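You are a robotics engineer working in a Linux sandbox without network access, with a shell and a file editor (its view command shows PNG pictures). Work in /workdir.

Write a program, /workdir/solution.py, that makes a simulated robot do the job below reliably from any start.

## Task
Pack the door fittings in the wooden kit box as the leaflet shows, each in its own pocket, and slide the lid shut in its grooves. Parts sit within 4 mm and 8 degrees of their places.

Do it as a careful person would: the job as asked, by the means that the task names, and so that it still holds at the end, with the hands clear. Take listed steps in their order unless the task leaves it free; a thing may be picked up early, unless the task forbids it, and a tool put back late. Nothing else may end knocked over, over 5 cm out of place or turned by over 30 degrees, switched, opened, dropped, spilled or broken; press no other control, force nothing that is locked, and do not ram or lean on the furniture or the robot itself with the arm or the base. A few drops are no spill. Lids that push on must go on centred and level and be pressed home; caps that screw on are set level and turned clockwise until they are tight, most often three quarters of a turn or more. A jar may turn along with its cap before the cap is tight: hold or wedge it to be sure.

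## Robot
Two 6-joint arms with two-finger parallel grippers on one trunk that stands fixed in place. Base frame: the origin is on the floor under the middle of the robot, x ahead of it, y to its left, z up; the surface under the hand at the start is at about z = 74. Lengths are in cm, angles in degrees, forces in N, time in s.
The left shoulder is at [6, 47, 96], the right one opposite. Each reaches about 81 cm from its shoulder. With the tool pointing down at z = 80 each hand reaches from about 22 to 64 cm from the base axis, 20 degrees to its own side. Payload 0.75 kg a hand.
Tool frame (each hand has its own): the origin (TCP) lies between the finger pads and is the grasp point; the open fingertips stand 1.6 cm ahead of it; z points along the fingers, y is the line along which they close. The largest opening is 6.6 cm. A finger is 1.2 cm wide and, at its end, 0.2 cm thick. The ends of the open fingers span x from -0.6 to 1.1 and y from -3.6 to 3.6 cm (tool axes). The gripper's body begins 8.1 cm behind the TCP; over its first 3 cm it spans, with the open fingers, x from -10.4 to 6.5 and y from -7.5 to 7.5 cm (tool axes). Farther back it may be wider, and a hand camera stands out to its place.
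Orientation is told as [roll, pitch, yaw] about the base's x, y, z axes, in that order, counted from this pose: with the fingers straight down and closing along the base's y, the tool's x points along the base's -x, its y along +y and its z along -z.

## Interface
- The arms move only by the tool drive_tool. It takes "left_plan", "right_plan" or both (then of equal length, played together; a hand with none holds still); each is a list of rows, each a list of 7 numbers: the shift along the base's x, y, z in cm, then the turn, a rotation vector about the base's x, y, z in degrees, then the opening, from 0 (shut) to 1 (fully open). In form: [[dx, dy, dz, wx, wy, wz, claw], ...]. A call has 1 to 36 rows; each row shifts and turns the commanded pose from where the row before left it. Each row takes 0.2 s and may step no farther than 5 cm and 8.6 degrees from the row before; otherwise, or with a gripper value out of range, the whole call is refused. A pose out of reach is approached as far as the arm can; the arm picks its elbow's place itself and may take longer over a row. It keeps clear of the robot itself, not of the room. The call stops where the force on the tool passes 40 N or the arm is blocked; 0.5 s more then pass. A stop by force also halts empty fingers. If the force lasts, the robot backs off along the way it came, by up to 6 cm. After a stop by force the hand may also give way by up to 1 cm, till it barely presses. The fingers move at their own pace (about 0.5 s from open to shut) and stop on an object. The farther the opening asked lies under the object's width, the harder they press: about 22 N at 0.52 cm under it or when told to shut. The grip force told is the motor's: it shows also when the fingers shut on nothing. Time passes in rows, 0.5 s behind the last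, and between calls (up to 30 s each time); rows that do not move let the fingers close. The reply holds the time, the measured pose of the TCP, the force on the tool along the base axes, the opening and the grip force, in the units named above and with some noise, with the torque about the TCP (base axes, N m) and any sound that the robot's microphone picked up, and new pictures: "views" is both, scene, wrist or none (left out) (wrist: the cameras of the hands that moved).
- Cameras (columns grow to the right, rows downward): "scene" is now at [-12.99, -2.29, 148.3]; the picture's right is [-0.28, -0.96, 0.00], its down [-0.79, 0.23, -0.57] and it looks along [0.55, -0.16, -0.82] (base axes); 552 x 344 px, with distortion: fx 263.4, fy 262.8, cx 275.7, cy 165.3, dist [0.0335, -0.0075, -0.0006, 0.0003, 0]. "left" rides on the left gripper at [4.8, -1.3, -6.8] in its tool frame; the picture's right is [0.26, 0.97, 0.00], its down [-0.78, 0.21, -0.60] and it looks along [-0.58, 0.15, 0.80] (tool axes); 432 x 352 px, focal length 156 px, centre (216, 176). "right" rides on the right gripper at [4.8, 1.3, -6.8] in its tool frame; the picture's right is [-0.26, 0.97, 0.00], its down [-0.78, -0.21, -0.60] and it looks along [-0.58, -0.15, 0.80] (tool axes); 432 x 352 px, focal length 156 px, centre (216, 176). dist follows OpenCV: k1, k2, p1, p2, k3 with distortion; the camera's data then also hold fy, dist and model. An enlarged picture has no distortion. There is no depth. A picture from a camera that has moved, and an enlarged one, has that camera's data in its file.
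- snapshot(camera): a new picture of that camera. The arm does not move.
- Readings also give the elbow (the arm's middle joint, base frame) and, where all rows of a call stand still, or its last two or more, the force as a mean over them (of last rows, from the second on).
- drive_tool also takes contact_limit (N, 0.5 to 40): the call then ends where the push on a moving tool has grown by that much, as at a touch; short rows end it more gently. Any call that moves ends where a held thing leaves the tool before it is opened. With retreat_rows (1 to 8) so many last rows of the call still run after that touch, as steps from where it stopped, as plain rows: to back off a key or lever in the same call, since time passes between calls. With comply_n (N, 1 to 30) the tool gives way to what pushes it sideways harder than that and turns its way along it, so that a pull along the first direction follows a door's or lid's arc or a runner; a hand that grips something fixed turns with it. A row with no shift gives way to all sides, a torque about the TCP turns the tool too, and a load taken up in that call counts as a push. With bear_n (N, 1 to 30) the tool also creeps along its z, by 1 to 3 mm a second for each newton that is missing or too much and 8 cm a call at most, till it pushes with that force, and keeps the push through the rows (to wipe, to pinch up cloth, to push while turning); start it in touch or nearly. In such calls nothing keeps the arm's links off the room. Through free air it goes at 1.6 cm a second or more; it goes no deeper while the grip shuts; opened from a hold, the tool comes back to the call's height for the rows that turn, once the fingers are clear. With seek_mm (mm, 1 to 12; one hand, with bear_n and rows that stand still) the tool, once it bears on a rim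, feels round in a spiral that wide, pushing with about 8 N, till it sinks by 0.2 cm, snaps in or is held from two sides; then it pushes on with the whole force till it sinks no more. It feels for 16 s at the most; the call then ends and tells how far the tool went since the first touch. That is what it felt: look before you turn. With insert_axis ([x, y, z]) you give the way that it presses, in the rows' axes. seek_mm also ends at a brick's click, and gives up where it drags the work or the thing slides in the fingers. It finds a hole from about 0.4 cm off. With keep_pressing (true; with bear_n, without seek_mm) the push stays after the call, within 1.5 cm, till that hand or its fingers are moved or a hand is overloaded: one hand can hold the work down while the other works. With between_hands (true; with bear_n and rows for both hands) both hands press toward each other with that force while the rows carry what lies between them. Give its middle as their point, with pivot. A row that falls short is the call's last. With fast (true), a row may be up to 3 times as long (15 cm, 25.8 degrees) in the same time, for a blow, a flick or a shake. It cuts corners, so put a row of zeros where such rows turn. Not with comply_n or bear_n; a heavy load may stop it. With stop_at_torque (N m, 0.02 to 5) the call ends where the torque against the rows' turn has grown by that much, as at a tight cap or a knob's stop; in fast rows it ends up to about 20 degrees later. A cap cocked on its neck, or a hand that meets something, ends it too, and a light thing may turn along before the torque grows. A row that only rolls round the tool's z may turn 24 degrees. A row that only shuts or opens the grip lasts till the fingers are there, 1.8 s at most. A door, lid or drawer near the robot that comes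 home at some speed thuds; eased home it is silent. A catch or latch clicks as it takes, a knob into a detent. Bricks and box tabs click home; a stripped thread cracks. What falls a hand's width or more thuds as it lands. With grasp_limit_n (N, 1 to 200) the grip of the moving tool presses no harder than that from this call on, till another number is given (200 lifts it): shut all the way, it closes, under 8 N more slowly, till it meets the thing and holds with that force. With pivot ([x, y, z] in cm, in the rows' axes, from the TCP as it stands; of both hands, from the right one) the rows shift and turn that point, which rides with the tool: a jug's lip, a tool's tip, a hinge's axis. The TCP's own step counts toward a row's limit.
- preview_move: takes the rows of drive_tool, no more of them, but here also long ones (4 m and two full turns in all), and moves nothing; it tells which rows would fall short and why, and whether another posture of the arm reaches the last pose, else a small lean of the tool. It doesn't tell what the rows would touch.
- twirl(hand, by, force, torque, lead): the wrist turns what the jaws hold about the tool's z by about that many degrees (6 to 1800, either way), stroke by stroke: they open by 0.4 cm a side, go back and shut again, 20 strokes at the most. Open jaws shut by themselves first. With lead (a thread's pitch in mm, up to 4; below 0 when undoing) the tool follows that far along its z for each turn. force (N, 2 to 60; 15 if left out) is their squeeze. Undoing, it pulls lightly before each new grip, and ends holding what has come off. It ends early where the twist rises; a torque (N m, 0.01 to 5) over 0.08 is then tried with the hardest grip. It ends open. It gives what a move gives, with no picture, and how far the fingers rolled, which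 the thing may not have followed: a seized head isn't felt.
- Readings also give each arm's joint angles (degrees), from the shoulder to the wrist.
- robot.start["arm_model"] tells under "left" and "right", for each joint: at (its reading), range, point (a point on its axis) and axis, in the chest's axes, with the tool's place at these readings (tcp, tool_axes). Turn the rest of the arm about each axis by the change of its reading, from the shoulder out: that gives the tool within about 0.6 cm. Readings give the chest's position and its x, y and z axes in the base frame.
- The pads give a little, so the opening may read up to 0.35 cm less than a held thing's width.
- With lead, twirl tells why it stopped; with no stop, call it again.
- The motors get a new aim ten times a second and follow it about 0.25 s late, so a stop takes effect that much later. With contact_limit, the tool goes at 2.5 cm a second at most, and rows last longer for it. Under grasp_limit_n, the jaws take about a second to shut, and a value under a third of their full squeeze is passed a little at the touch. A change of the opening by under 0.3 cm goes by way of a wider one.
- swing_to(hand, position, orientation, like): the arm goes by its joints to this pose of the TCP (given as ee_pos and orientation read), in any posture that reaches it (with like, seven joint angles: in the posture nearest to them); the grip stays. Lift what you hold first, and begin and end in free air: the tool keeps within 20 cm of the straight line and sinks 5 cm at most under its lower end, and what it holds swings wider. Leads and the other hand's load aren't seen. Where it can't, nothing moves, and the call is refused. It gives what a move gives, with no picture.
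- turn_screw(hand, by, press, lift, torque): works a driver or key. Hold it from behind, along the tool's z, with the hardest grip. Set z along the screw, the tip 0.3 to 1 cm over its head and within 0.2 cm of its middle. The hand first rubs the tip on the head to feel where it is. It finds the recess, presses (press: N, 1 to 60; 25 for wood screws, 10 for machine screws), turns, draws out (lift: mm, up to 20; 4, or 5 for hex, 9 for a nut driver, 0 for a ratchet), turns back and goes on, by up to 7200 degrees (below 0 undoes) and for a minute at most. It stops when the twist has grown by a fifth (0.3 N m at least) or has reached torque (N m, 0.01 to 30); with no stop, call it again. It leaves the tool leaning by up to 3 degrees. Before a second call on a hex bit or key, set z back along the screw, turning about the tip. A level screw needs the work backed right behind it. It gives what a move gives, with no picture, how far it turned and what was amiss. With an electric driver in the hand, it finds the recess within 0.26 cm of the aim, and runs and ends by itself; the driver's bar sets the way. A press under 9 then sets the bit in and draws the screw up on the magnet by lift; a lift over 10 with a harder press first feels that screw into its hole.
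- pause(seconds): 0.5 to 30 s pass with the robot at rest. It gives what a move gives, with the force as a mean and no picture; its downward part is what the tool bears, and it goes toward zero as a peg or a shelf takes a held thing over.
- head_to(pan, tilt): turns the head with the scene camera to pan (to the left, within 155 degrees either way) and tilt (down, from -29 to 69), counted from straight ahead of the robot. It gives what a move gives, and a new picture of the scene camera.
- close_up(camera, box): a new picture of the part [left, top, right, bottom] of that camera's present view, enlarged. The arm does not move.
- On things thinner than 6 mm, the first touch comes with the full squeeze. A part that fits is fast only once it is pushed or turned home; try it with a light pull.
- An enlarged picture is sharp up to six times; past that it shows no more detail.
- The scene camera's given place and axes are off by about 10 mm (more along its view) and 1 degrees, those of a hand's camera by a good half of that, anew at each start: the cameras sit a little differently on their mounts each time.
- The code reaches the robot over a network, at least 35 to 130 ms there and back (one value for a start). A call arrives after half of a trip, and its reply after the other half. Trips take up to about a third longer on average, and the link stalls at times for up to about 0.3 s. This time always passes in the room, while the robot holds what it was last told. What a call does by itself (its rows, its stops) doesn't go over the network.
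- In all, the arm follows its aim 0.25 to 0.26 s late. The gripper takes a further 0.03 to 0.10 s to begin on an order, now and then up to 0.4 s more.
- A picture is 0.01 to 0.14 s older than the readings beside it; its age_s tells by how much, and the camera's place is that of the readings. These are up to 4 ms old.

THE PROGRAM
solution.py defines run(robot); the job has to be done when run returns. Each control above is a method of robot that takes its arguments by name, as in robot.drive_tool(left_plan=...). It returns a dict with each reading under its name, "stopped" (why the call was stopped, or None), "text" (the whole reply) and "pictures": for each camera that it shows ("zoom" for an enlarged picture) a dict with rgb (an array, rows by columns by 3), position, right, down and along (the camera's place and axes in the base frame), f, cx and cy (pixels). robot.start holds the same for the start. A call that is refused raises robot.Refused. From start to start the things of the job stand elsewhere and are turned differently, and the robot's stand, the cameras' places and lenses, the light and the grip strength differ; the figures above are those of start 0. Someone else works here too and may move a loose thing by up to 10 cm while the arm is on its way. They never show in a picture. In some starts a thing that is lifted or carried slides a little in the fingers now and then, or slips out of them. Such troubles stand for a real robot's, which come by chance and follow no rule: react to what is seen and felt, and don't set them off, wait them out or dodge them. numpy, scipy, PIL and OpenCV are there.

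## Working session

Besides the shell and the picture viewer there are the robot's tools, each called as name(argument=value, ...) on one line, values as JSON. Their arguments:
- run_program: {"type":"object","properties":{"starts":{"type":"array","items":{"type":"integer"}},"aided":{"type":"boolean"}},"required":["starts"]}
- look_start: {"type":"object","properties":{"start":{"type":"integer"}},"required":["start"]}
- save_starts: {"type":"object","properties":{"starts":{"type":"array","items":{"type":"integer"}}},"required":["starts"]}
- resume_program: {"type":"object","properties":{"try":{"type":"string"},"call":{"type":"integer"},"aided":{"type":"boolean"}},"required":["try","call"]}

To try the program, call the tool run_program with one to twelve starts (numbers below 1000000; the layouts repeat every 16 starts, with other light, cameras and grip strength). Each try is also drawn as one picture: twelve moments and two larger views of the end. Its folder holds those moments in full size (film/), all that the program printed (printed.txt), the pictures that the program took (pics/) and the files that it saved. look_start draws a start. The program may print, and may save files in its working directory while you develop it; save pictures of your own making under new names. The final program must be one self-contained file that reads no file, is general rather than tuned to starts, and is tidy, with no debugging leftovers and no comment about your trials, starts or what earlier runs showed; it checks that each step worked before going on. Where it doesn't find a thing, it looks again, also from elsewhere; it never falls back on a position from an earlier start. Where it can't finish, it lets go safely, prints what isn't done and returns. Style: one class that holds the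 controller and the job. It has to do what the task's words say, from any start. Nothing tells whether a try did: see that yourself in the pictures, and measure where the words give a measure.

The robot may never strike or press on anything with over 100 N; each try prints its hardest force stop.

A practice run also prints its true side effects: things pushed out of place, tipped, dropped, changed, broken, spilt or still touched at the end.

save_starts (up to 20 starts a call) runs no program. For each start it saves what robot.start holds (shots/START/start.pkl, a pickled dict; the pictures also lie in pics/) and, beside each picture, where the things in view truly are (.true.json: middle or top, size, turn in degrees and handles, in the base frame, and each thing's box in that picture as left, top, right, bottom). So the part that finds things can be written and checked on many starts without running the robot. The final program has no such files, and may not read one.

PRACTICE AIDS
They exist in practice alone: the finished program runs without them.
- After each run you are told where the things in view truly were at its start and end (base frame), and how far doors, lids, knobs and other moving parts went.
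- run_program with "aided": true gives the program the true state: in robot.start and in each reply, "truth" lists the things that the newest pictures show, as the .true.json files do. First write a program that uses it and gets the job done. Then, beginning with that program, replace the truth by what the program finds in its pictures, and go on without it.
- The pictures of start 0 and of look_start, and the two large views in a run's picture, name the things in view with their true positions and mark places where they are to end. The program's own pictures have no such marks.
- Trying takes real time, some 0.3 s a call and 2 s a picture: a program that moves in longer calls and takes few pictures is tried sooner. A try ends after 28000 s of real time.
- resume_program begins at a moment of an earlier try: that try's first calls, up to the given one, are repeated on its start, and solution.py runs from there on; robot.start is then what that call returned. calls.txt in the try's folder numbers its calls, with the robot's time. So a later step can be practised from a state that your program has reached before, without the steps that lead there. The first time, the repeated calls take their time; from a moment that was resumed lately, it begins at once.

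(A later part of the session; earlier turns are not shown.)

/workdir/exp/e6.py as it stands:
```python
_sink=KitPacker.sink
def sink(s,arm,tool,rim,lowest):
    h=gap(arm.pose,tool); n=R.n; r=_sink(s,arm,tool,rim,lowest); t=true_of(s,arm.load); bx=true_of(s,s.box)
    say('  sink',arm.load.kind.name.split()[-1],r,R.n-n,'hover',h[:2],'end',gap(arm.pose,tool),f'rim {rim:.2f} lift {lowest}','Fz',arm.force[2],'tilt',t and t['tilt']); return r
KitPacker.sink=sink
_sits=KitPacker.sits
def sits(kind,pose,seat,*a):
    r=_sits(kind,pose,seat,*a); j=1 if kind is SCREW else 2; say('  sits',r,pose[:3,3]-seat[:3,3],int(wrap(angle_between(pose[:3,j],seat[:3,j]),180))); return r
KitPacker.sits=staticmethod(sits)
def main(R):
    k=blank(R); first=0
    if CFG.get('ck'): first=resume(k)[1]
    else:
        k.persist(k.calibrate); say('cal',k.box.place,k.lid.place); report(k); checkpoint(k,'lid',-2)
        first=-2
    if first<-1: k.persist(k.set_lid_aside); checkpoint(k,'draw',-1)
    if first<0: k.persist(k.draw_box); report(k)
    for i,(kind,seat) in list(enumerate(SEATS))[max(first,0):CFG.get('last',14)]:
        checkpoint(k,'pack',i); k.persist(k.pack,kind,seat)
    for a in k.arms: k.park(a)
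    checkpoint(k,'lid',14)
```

View /tmp/a.png

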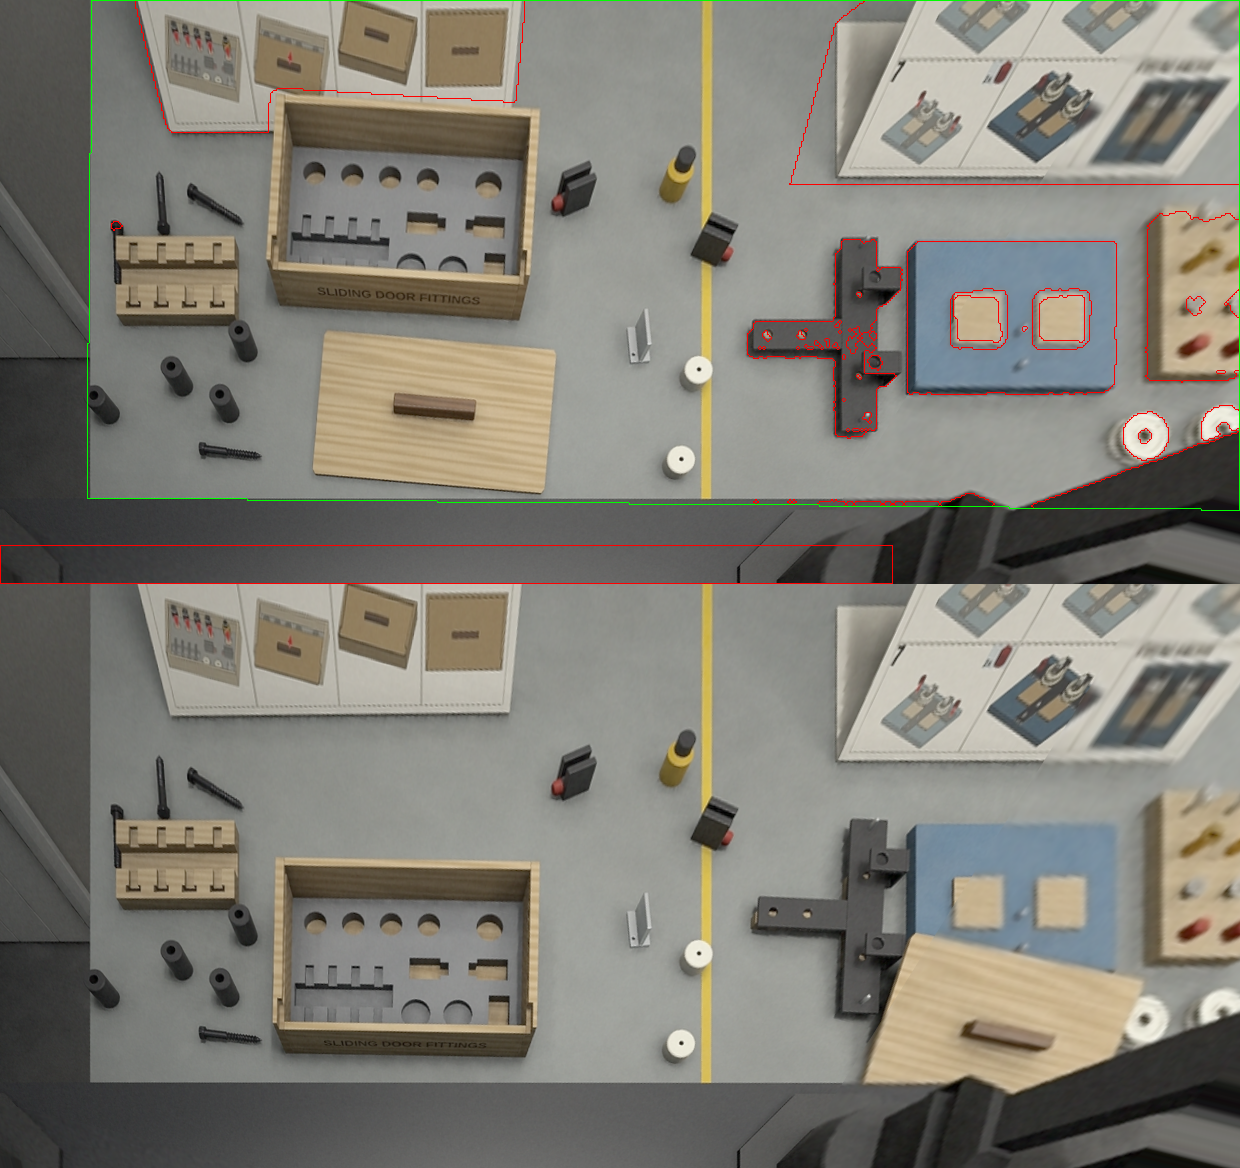

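```bash
cd /workdir && wc -l src/*.py exp/dev.py exp/e6.py
```

```text
   127 src/a_geometry.py
   122 src/b_shapes.py
   215 src/c_things.py
   223 src/d_vision.py
   173 src/e_arm.py
   108 src/f_planning.py
   241 src/g_finding.py
   162 src/h_control.py
   104 src/i_survey.py
   293 src/j_handling.py
   189 src/k_job.py
    87 exp/dev.py
    21 exp/e6.py
  2065 total
```

```bash
cd /workdir && cat src/k_job.py
```

```text
    # ------------------------------------------------------------ making room

    def station(self, x):
        """Where the box should stand at a distance from the robot, the parts in its way, and the ground it sweeps."""
        box, best = self.box, None
        yaw = 90 * np.sign(yaw_of(box.pose))
        for y in box.place[1] + np.arange(-14.0, 14.1):
            goal = flat(x, y, TABLE_Z, yaw)
            swept = np.vstack([carry(pose, block(-15, 15, -9.4, 9.4, 0, 1)) for pose in (box.pose, goal)])
            hull = cv2.convexHull(swept[:, :2].astype(np.float32))
            gaps = {thing: -max(cv2.pointPolygonTest(hull, tuple(corner), True) for corner in thing.corners[:, :2].tolist())
                    for thing in self.things if thing.kind not in (BOX, LID) and thing.seat is None}
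            blockers = [thing for thing in gaps if gaps[thing] < (0.6 if thing.kind.small else -0.5)]
            best_y = -8 if x > 42 else -2 * np.sign(yaw)
            cost = ((y - best_y) ** 2 / 16 + sum(np.clip(2 - room, 0, 1.5) for room in gaps.values())
                    + sum(3 if thing.kind.small else 100 for thing in blockers))
            if best is None or cost < best[0]:
                best = cost, goal, [thing for thing in blockers if thing.kind.small], swept
        return best[1:]

    def near_station(self):
        """The station at which both arms reach into the box."""
        xs = np.arange(10, 60, 0.25)
        return self.station(max(xs[self.inland().at(np.c_[xs, 0 * xs + self.box.place[1]]) > 8.5][0], 35.0))

    def lid_spot(self):
        """The pose in which the lid lies best on the free front of the table, away from the box and the parts."""
        room, inland = self.elbow_room(self.lid, margin=1.5), self.inland()
        board = np.stack(np.meshgrid(np.linspace(-14.3, 14.3, 21), np.linspace(-8.8, 8.8, 13), 0), -1).reshape(-1, 3)
        middles = np.stack(np.meshgrid(np.arange(20, 44, 0.5), np.arange(-92, -40, 0.5), TABLE_Z), -1).reshape(-1, 3)
        middles = middles[(inland.at(middles) > 2.2) & (norm(middles - self.right.shoulder) < 54)]
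        spots = []
        for yaw in range(-120, -59, 3):
            gaps = room.at(middles[:, None] + carry(flat(0, 0, 0, yaw), board)).min(1)
            merit = np.minimum(gaps, 0.6 + 0.1 * gaps) + 0.35 * np.minimum(inland.at(middles), 5) - abs(yaw + 90) / 150
            spots.append((merit.max(), flat(*middles[merit.argmax()], yaw)))
        return max(spots, key=lambda spot: spot[0])[1]

    def set_lid_aside(self):
        """Takes the lid out of the way of the box."""
        if self.lid.place[1] > -42:
            move = self.take(self.lid, self.site(self.lid, [self.lid_spot()], half=32))
            self.set_down(move.arm, move.goal)

    def shift_box(self, goal):
        """Slides the box over the table by its nearer wall."""
        arm = self.take(self.box, self.site(self.box, [goal], half=32)).arm
        self.follow(arm, self.line(arm, shifted(goal @ inv(arm.held), 0.1 * UP), 1.5), free=False)
        self.let_go(arm)
        self.move_box(self.box.pose)
        self.find_box(arm, self.look(arm), 3)
        if norm(self.box.place - goal[:3, 3]) > 2.5:
            raise Trouble('the box did not come along')

    def draw_box(self):
        """Clears a way for the box and draws it within reach of both arms."""
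        for _ in range(6):
            goal, blockers, swept = self.near_station()
            if not blockers:
                break
            thing = blockers[0]
            move = self.take(thing, min(self.stages(thing, [swept]), key=lambda end: self.plan(thing, end).cost))
            self.set_down(move.arm, move.goal)
        if norm(self.box.place - goal[:3, 3]) > 2.5:
            self.shift_box(goal)
        self.survey()

    # ------------------------------------------------------------ packing

    def find_box(self, arm, wide, doubt=1.0):
        """The box as a hand's camera sees it."""
        seen = self.sight(arm, self.box, wide, doubt)
        self.move_box(seen)
        return seen

    def aim_at(self, arm, seat, doubt=0.3):
        """Looks at the box and the load. Returns the tool's pose for the part seated, and the height to let go at."""
        thing, wide = arm.load, self.look(arm)
        seen = self.find_box(arm, wide, doubt)
        self.check_grip(arm, wide)
        lifts = (0.0, 0.15, 0.3, 0.45)
        site = self.site(thing, [shifted(self.box.pose @ seat, lift * UP) for lift in lifts], arm, half=16)
        usable = np.flatnonzero(np.isfinite(site.costs[0, :, 0]))
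        if not len(usable):
            raise Trouble(f'the {thing.kind.name} lies badly in the fingers')
        lift = lifts[usable[0]]
        return seen @ inv(self.box.pose) @ shifted(site.pose(0, usable[0], 0), -lift * UP) @ inv(arm.held), lift

    def hover(self, arm, tool, height):
        """Brings the tool down to a height over a pose, and takes a picture."""
        low = shifted(tool, UP * height)
        start = shifted(arm.pose, UP * max(low[2, 3] + 0.4 - arm.pose[2, 3], 0))
        above = arm.raised(shifted(low, UP * (start[2, 3] - low[2, 3])), 0)
        legs = [self.line(arm, start, 1.5)] if start[2, 3] > arm.pose[2, 3] else []
        self.follow(arm, np.vstack(legs + [self.line(arm, above, 2.0, start), self.line(arm, low, 1.2, above)]),
                    look=True)

    def sink(self, arm, tool, rim, lowest):
        """Lowers the load from just over the rim, in steps so short that it never presses hard. Tells if it got in."""
        over = shifted(tool, UP * (rim + 0.15))
        height, path = rim - 0.3, [self.line(arm, over, 0.8)]
        while True:
            path.append(self.line(arm, shifted(tool, UP * max(height, lowest - 0.1)), 0.6, over))
            self.follow(arm, np.vstack(path), free=False)
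            reached, over, path = arm.pose[2, 3] - tool[2, 3], arm.pose, []
            if reached < min(lowest + 0.22, rim - 0.35):
                return True
            if reached > max(height, lowest - 0.1) + 0.19:
                return False
            height = reached - (0.35 if reached > rim - 0.5 else 0.55)

    @staticmethod
    def sits(kind, pose, seat, lift=0.0):
        """Whether a part at a pose in the box is down in its pocket."""
        top, due = (carry(each, kind.shape.corners)[:, 2].max() for each in (pose, seat))
        return top < due + lift + 0.4 and norm(pose[:2, 3] - seat[:2, 3]) < 0.4

    def insert(self, arm, seat, goal):
        """Lowers the load into its pocket. Where it lands on the rim, it is lifted and aimed anew."""
        thing = arm.load
        rim = FOAM_TOP - carry(seat, thing.kind.shape.corners)[:, 2].min()
        self.travel(arm, self.aloft(arm, goal @ inv(arm.held)), look=True)
        tool, lift = self.aim_at(arm, seat, 1.0)
        belief = Chart((-0.3, -0.3), (0.3, 0.3), 0.02, 0)
        spots = belief.spots()
        belief.values = 1 / (1 + (norm(spots) / 0.12) ** 2) ** 2
        for _ in range(16):
            chances = ndimage.gaussian_filter(belief.values, 4)
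            offset = np.r_[spots[np.unravel_index(chances.argmax(), chances.shape)], 0]
            self.hover(arm, shifted(tool, offset), rim + 0.35)
            tool, lift = self.aim_at(arm, seat)
            if self.sink(arm, shifted(tool, offset), rim, lift):
                wide = self.look(arm)
                seen = self.find_box(arm, wide, 0.3)
                self.check_grip(arm, wide)
                if self.sits(thing.kind, inv(seen) @ thing.pose, seat, lift):
                    return
                self.hover(arm, arm.pose, rim + 0.8)
                tool, lift = self.aim_at(arm, seat)
            else:
                landed = (arm.pose @ arm.held)[:2, 3] - (tool @ arm.held)[:2, 3]
                belief.values *= 1 - 0.7 * np.exp(-(norm(spots - landed) / 0.07) ** 2)
        raise Trouble(f'the {thing.kind.name} does not find its pocket')

    def inspect(self, arm, thing, seat, wide, seen):
        """Measures how a part lies in the box, and takes note of whether it is in its seat."""
        kind, correction, guess = thing.kind, seen @ inv(self.box.pose), seen @ seat
        view = self.look_closer(arm, wide, guess[:3, 3], 2.2 if kind is SCREW else 3)
        free = np.r_[np.ones(3), np.arange(3) != kind.axis] + 0.01
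        spreads = [spread_about(guess, guess, free * sizes)
                   for sizes in ((0.06, 0.06, 0.08, 1, 1, 1), (0.3, 0.3, 0.6, 12, 12, 4))]
        fit = self.match(view, kind, guess, spreads, self.backdrop(arm, thing, correction))
        thing.seat, thing.pose = None, inv(correction) @ fit.pose
        if fit.share < 0.42:
            self.miss(thing, thing.place)
            raise Trouble(f'the {kind.name} is not in its pocket')
        if self.sits(kind, inv(seen) @ fit.pose, seat):
            thing.seat, thing.pose = seat, self.box.pose @ seat

    def next_part(self, kind, end):
        """The part of a kind to be packed next: one that lies astray in the box, or else the handiest."""
        if not any(thing.kind is kind and thing.seat is None for thing in self.things):
            self.search(kind)
        loose = [thing for thing in self.things if thing.kind is kind and thing.seat is None]
        if not loose:
            raise Trouble(f'a {kind.name} is not to be found')
        astray = [thing for thing in loose if (np.abs(carry(inv(self.box.pose), thing.place)[:2]) < (14, 8.5)).all()]
        return min(astray or loose, key=lambda thing: self.plan(thing, end).cost)

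    def pack(self, kind, seat):
        """Puts one part in its pocket."""
        for _ in range(8):
            if any(thing.seat is seat for thing in self.things):
                return
            end = self.site(Thing(kind, seat), [self.box.pose @ seat], fussy=2.0)
            thing = self.next_part(kind, end)
            end = self.site(thing, [self.box.pose @ seat], fussy=2.0)
            stages = self.stages(thing) if self.plan(thing, end).cost > 1.5 * Move.REGRIP else ()
            move = self.take(thing, end, stages)
            arm = move.arm
            if move.final:
                self.insert(arm, seat, move.goal)
                self.let_go(arm)
                wide = self.look(arm)
                self.inspect(arm, thing, seat, wide, self.find_box(arm, wide, 0.5))
            else:
                self.set_down(arm, move.goal)
        raise Trouble(f'the {kind.name} does not go into its pocket')
```

```bash
cd /workdir && cat src/j_handling.py
```

```text
    def calibrate(self):
        """Shows the box and the lid to all cameras, the hands' from several sides, to learn the robot's errors."""
        overview = self.survey(parts=False)
        marks = [(thing, self.calibration.mark(thing.pose)) for thing in (self.box, self.lid)]
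        rough, sighted = {thing: thing.pose for thing, _ in marks}, []
        for arm in self.arms:
            bearing, good = heading(self.lid.place - arm.shoulder), 0
            for ahead, aside, z, turn, lean in ((0, 10, 94, 0, 10), (6, 10, 89, 35, 15), (2, 12, 88, -55, 0),
                                                (4, 10, 87, -125, -10), (-3, 12, 86, 115, 10),
                                                (6, 6, 88, 5, 32), (2, 8, 85, 45, -15)):
                goal = frame((self.lid.place[0] + ahead, aside * arm.sign, z),
                             tool_axes(bearing + arm.sign * turn, lean))
                self.travel(arm, arm.raised(self.aloft(arm, goal), 0), opening=6.6, look=True)
                view, doubt = self.look(arm), (1.0, 0.7, 0.5, 0.3)[min(good, 3)]
                for thing, mark in marks:
                    spread = spread_about(arm.pose, thing.pose, doubt * np.repeat([1.2, 2.5], 3))
                    fit = Fit([view], thing.kind.shape, thing.pose, spread, self.backdrop(arm, thing))
                    if fit.share > 0.6 and fit.found > 100:
                        self.calibration.add(arm, mark, fit)
                        sighted.append(thing)
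                        good += 1
                if good:
                    self.calibration.solve()
                    for thing, mark in marks:
                        thing.pose = self.calibration.place(mark)
            if good < 5:
                raise Trouble(f'the {arm.side} camera does not find the box and the lid')
            view = View(view.picture, arm.camera)
            close = self.look_closer(arm, view, arm.pose[:3, 3], 2)
            fit = Fit([view, close], fingers_shape(arm.opening), arm.pose,
                      spread_about(arm.pose, arm.pose, (0.1, 0.1, 0.15, 0.5, 0.5, 1.0)))
            if fit.share > 0.5:
                self.calibration.add_fingers(arm, fit)
                self.calibration.solve()
            self.park(arm)
        for thing, mark in marks:
            thing.pose = self.calibration.place(mark)
        self.align(overview, [(thing, pose) for thing, pose in rough.items() if sighted.count(thing) > 2])
        self.survey()

    # ------------------------------------------------------------ planning

    def ground(self, thing, middle, half=20.0):
        """The heights round a place, leaving one thing out."""
        others = [other for other in self.things if other is not thing and norm(other.place - middle) < half + 25]
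        return Ground(others, self.clutter, middle, half)

    def site(self, thing, poses, grip=None, fussy=1.0, half=20.0):
        """What it would cost to hold a thing at these poses: with any grip, or with one arm's present one."""
        kind, poses = thing.kind, np.array(poses)
        ground = self.ground(thing, poses[:, :3, 3].mean(0), half)
        if grip is None:
            return Site(self.arms, poses[:, None] @ kind.turns, kind.grips, kind.widths, ground, fussy)
        return Site([grip], poses[:, None] @ kind.turns, inv(grip.held)[None], np.array([grip.opening]), ground, fussy)

    def elbow_room(self, thing, barred=(), margin=0.0):
        """A chart of the distances from all but one thing, with a margin round the known ones; below zero within."""
        taken = np.zeros(self.clutter.values.shape, np.uint8)
        for outline in [other.corners for other in self.things if other is not thing] + list(barred):
            cells = np.round((outline[:, 1::-1] - self.clutter.low[::-1]) / self.clutter.cell).astype(np.int32)
            cv2.fillConvexPoly(taken, cv2.convexHull(cells), 1)
        taken = grown(taken, margin / self.clutter.cell) | (self.clutter.values > TABLE_Z + 1)
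        return self.clutter.with_values(self.clutter.cell * (ndimage.distance_transform_edt(~taken)
                                                             - ndimage.distance_transform_edt(taken)))

    def inland(self):
        """A chart of the distances from the table's edge."""
        return self.table.with_values(self.table.cell * ndimage.distance_transform_edt(self.table.values))

    def stages(self, thing, barred=(), grip=None):
        """Places on the table where a part can be put down, near either arm or between the two."""
        room, spots = np.minimum(self.elbow_room(thing, barred).values, self.inland().values), self.table.spots()
        enough = (room > thing.kind.radius + 1.2) & (spots[..., 1] > -50)
        spots, room = spots[enough], room[enough]
        left, right = (norm(spots - arm.shoulder[:2]) for arm in self.arms)
        base = 0.1 * norm(spots - thing.place[:2]) + 2.5 * np.maximum(thing.kind.radius + 4.5 - room, 0)
        chosen = []
        for demerit in (np.abs(left - 45), np.abs(right - 45), np.maximum(left, right),
                        np.maximum(left - 6, right + 6), np.maximum(left + 6, right - 6)) * 2:
            demerit = demerit + base + sum(1000 * (norm(spots - spot) < 6) for spot in chosen)
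            if len(spots) and demerit.min() < 500:
                chosen.append(spots[demerit.argmin()])
        kind = thing.kind
        present = max(kind.rests, key=lambda rest: ((rest @ kind.turns)[:, 2, :3] @ thing.pose[2, :3]).max())
        rests = [kind.rests[0]] + ([] if present is kind.rests[0] else [present])
        return [self.site(thing, [flat(x, y, TABLE_Z, yaw) @ rest for rest in rests
                                  for yaw in range(0, 360, 360 if kind.axis == 2 and rest[2, 2] == 1 else 30)], grip)
                for x, y in chosen]

    def plan(self, thing, end, stages=()):
        """The best move. As a last resort the jaws come down askew, and turn the part as they shut."""
        kind, ground = thing.kind, self.ground(thing, thing.place)
        for skew in (0,) if kind.axis == 2 or not stages else (0, 15, -15, 30, -30):
            poses = nudged(thing.pose, np.r_[np.zeros(5), skew]) @ kind.turns
            start = Site(self.arms, poses[None], kind.grips, kind.widths + abs(skew) / 12, ground)
            move = Move(self.arms, kind, start, end, stages)
            move.cost += abs(skew) / 3
            if skew == 0 or move.cost < best.cost:
                best = move
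            if best.cost < 20:
                break
        return best

    # ------------------------------------------------------------ handling

    def rested(self, kind, seen):
        """The pose of a thing as it must lie on the table, from one seen with a camera's small errors."""
        for rest in kind.rests:
            for up in (rest @ kind.turns)[:, 2, :3]:
                upright = seen[:3, :3] @ up
                if angle_between(upright, UP) < 3 and abs(seen[2, 3] - TABLE_Z - rest[2, 3]) < 0.45:
                    return frame((*seen[:2, 3], TABLE_Z + rest[2, 3]),
                                 rot(np.degrees(np.cross(upright, UP))) @ seen[:3, :3])
        return seen

    @staticmethod
    def match(view, kind, guess, spreads, others):
        """Fits a thing near a guess. A fit with a wider spread is believed only where it is clearly better."""
        best = None
        for spread in spreads:
            fit = Fit([view], kind.shape, guess, spread, others)
            if best is None or (fit.share > best.share + 0.08 and fit.found > 0.8 * best.found):
                best = fit
            if best.share > 0.85:
                break
        return best

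    def sight(self, arm, thing, wide, doubt=1.0, closely=True):
        """Finds a thing in the hand camera's view near where it is thought to be. Returns the pose seen."""
        kind = thing.kind
        closely &= kind.small
        view = self.look_closer(arm, wide, thing.place, 2.2 if kind is SCREW else 3) if closely else wide
        turn = 0.01 if len(kind.yaws(thing.pose, 15)) == 1 else 5 if kind.small else 1
        tilts = (2.5, 10) if kind.small and thing.corners[:, 2].min() > TABLE_Z + 0.3 else (0.5,)
        guesses = [thing.pose]
        if closely and kind in (SCREW, STOP):
            back = thing.pose[:3, 0] * (kind is STOP)
            guesses.append(nudged(thing.pose, np.r_[-back, 180 * (thing.pose[:3, 2] if kind is STOP else UP)]))
        fits = []
        for guess in guesses:
            spreads = [spread_about(frame(thing.place), guess,
                                    (0.5 * doubt, 0.5 * doubt, 0.17 + 0.04 * tilt, tilt, tilt, turn * doubt))
                       for tilt in tilts]
            fits.append(self.match(view, kind, guess, spreads, self.backdrop(arm, thing)))
        fit = max(fits, key=lambda fit: fit.share + (3 * fit.redness(kind.shape.pieces[-1]) if kind is STOP else 0))
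        if fit.share < 0.4 or fit.found < 25:
            raise Trouble(f'the {kind.name} is not where it was')
        seen = kind.levelled(fit.pose)
        thing.pose = self.rested(kind, seen)
        return seen

    @contextlib.contextmanager
    def or_missing(self, thing):
        """If the steps within fail, the thing has to be looked for anew."""
        try:
            yield
        except Trouble:
            self.miss(thing, thing.place)
            raise

    def miss(self, thing, place):
        self.things.remove(thing)
        self.missed.append((thing.kind, place))

    def sight_neighbours(self, arm, thing, wide):
        """Corrects the poses of the things that the fingers will come near."""
        for other in self.things:
            if (other is not thing and other.seat is None and thing.kind.small
                    and norm(other.place - thing.place) < other.kind.radius + 5.5):
                with contextlib.suppress(Trouble):
                    self.sight(arm, other, wide, closely=False)

    def lookout(self, arm, thing, tool):
        """The pose above a grip from which the open hand sees the thing without touching anything."""
        ground = self.ground(None, thing.place)
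        tool = shifted(tool, UP * max(ground.lift(carry(tool, hand_at(6.6))) + 1.2, 4.0))
        return arm.raised(tool, 0)

    def take(self, thing, end, stages=()):
        """Looks at a thing from close by and grips it so that it can go on to the end. Returns the move."""
        move, seen, arm = self.plan(thing, end, stages), None, None
        for _ in range(4):
            if not np.isfinite(move.cost):
                raise Trouble(f'there is no way to grip the {thing.kind.name}')
            tool = move.start @ move.grip
            if arm is move.arm and norm(gap(tool, arm.pose)[3:]) < 32 and norm(gap(tool, arm.pose)[:2]) < 3:
                break
            arm = move.arm
            self.park(self.other(arm))
            self.travel(arm, self.lookout(arm, thing, tool), opening=6.6, look=True)
            wide = self.look(arm)
            with self.or_missing(thing):
                seen = self.sight(arm, thing, wide)
            self.sight_neighbours(arm, thing, wide)
            move = self.plan(thing, end, stages)
        else:
            raise Trouble(f'no steady view of the {thing.kind.name}')
        seen = seen @ inv(thing.pose) @ move.start
        with self.or_missing(thing):
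            self.grip(arm, thing, seen, move)
        return move

    def grip(self, arm, thing, seen, move):
        """Lowers the hand round a thing at the pose seen and shuts it."""
        tool = seen @ move.grip
        spare = move.opening - move.width
        above = shifted(tool, UP * (arm.pose[2, 3] - tool[2, 3]))
        path = np.vstack([self.line(arm, above, 2.0), self.line(arm, tool, 1.5, above)])
        self.follow(arm, path, opening=move.opening)
        self.settle(arm, tool, (0.3, 0.3 * spare, 0.17))
        if arm.pose[2, 3] > tool[2, 3] + 0.45:
            raise Trouble(f'the fingers do not get round the {thing.kind.name}')
        self.set_opening(arm, 0)
        if not -0.45 < arm.opening - move.width < 0.3:
            raise Trouble(f'the fingers missed the {thing.kind.name}')
        planned = inv(move.grip)
        arm.load, arm.width = thing, arm.opening
        arm.held = nudged(planned, gap(inv(arm.pose) @ seen, planned) * [1, 0, 1, 0, 1, 0])

    def check_grip(self, arm, wide):
        """Measures how the part lies in the fingers."""
        thing = arm.load
        thing.pose, pinch = arm.pose @ arm.held, arm.pose @ frame(PINCH)
        view = self.look_closer(arm, wide, thing.place, 1.6 if thing.kind is SCREW else 2.5)
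        spreads = [spread_about(pinch, thing.pose, sizes)
                   for sizes in ((0.06, 0.02, 0.06, 0.3, 1.2, 0.4), (0.5, 0.05, 0.5, 1, 12, 2))]
        fit = self.match(view, thing.kind, thing.pose, spreads, self.backdrop(arm, thing))
        if fit.share > 0.42 and fit.found > 25:
            thing.pose, arm.held = fit.pose, inv(arm.pose) @ fit.pose

    def let_go(self, arm):
        """Opens the jaws a little and lifts the hand clear of what it held."""
        thing, arm.load = arm.load, None
        thing.pose = arm.pose @ arm.held
        self.set_opening(arm, arm.opening + SLACK + 0.15)
        try:
            self.follow(arm, self.line(arm, self.aloft(arm, arm.pose)), look=True)
        except Trouble:
            self.follow(arm, self.line(arm, self.aloft(arm, arm.pose)), look=True)

    def set_down(self, arm, goal):
        """Carries the load to a pose on the table and leaves it there."""
        thing = arm.load
        self.travel(arm, self.aloft(arm, goal @ inv(arm.held)), look=thing.kind.small)
        if thing.kind.small:
            self.check_grip(arm, self.look(arm))
        tool = goal @ inv(arm.held)
        self.follow(arm, self.line(arm, shifted(tool, -0.25 * UP), 2.0), free=False)
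        if arm.pose[2, 3] > tool[2, 3] + 0.1:
            self.follow(arm, self.line(arm, shifted(tool, -0.5 * UP), 1.0), free=False)
        self.let_go(arm)
        thing.pose = self.rested(thing.kind, thing.pose)

    def free_hand(self, arm):
        """After a mishap: puts down what the hand still holds, and lifts it clear."""
        thing = arm.load
        if thing is not None and arm.opening < 0.5 * arm.width:
            arm.load = None
            self.miss(thing, arm.pose[:3, 3])
        elif thing is not None and thing.kind is BOX:
            self.let_go(arm)
        elif thing is not None:
            self.follow(arm, self.line(arm, self.aloft(arm, arm.pose)))
            thing.pose = arm.pose @ arm.held
            sites = (self.stages(thing, grip=arm) if thing.kind.small else
                     [self.site(thing, [self.lid_spot()], arm, half=32)])
            site = min(sites, key=lambda site: site.costs.min())
            self.set_down(arm, site.pose(0, site.costs[0, :, 0].argmin(), 0))
        elif arm.claw == 0:
            self.set_opening(arm, arm.opening + SLACK)
        self.follow(arm, self.line(arm, self.aloft(arm, arm.pose)))

    def recover(self):
        """Frees the hands and takes stock anew, first where something has gone missing."""
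        for arm in self.arms:
            self.free_hand(arm)
        while self.missed:
            kind, place = self.missed.pop()
            if kind.small:
                self.search(kind, [place])
        self.survey(any_way_up=True)

    def persist(self, step, *details):
        """Does a step, and after each mishap recovers and does it again."""
        for attempt in range(8):
            try:
                if attempt:
                    self.recover()
                return step(*details)
            except Trouble as trouble:
                last = trouble
        raise last
```

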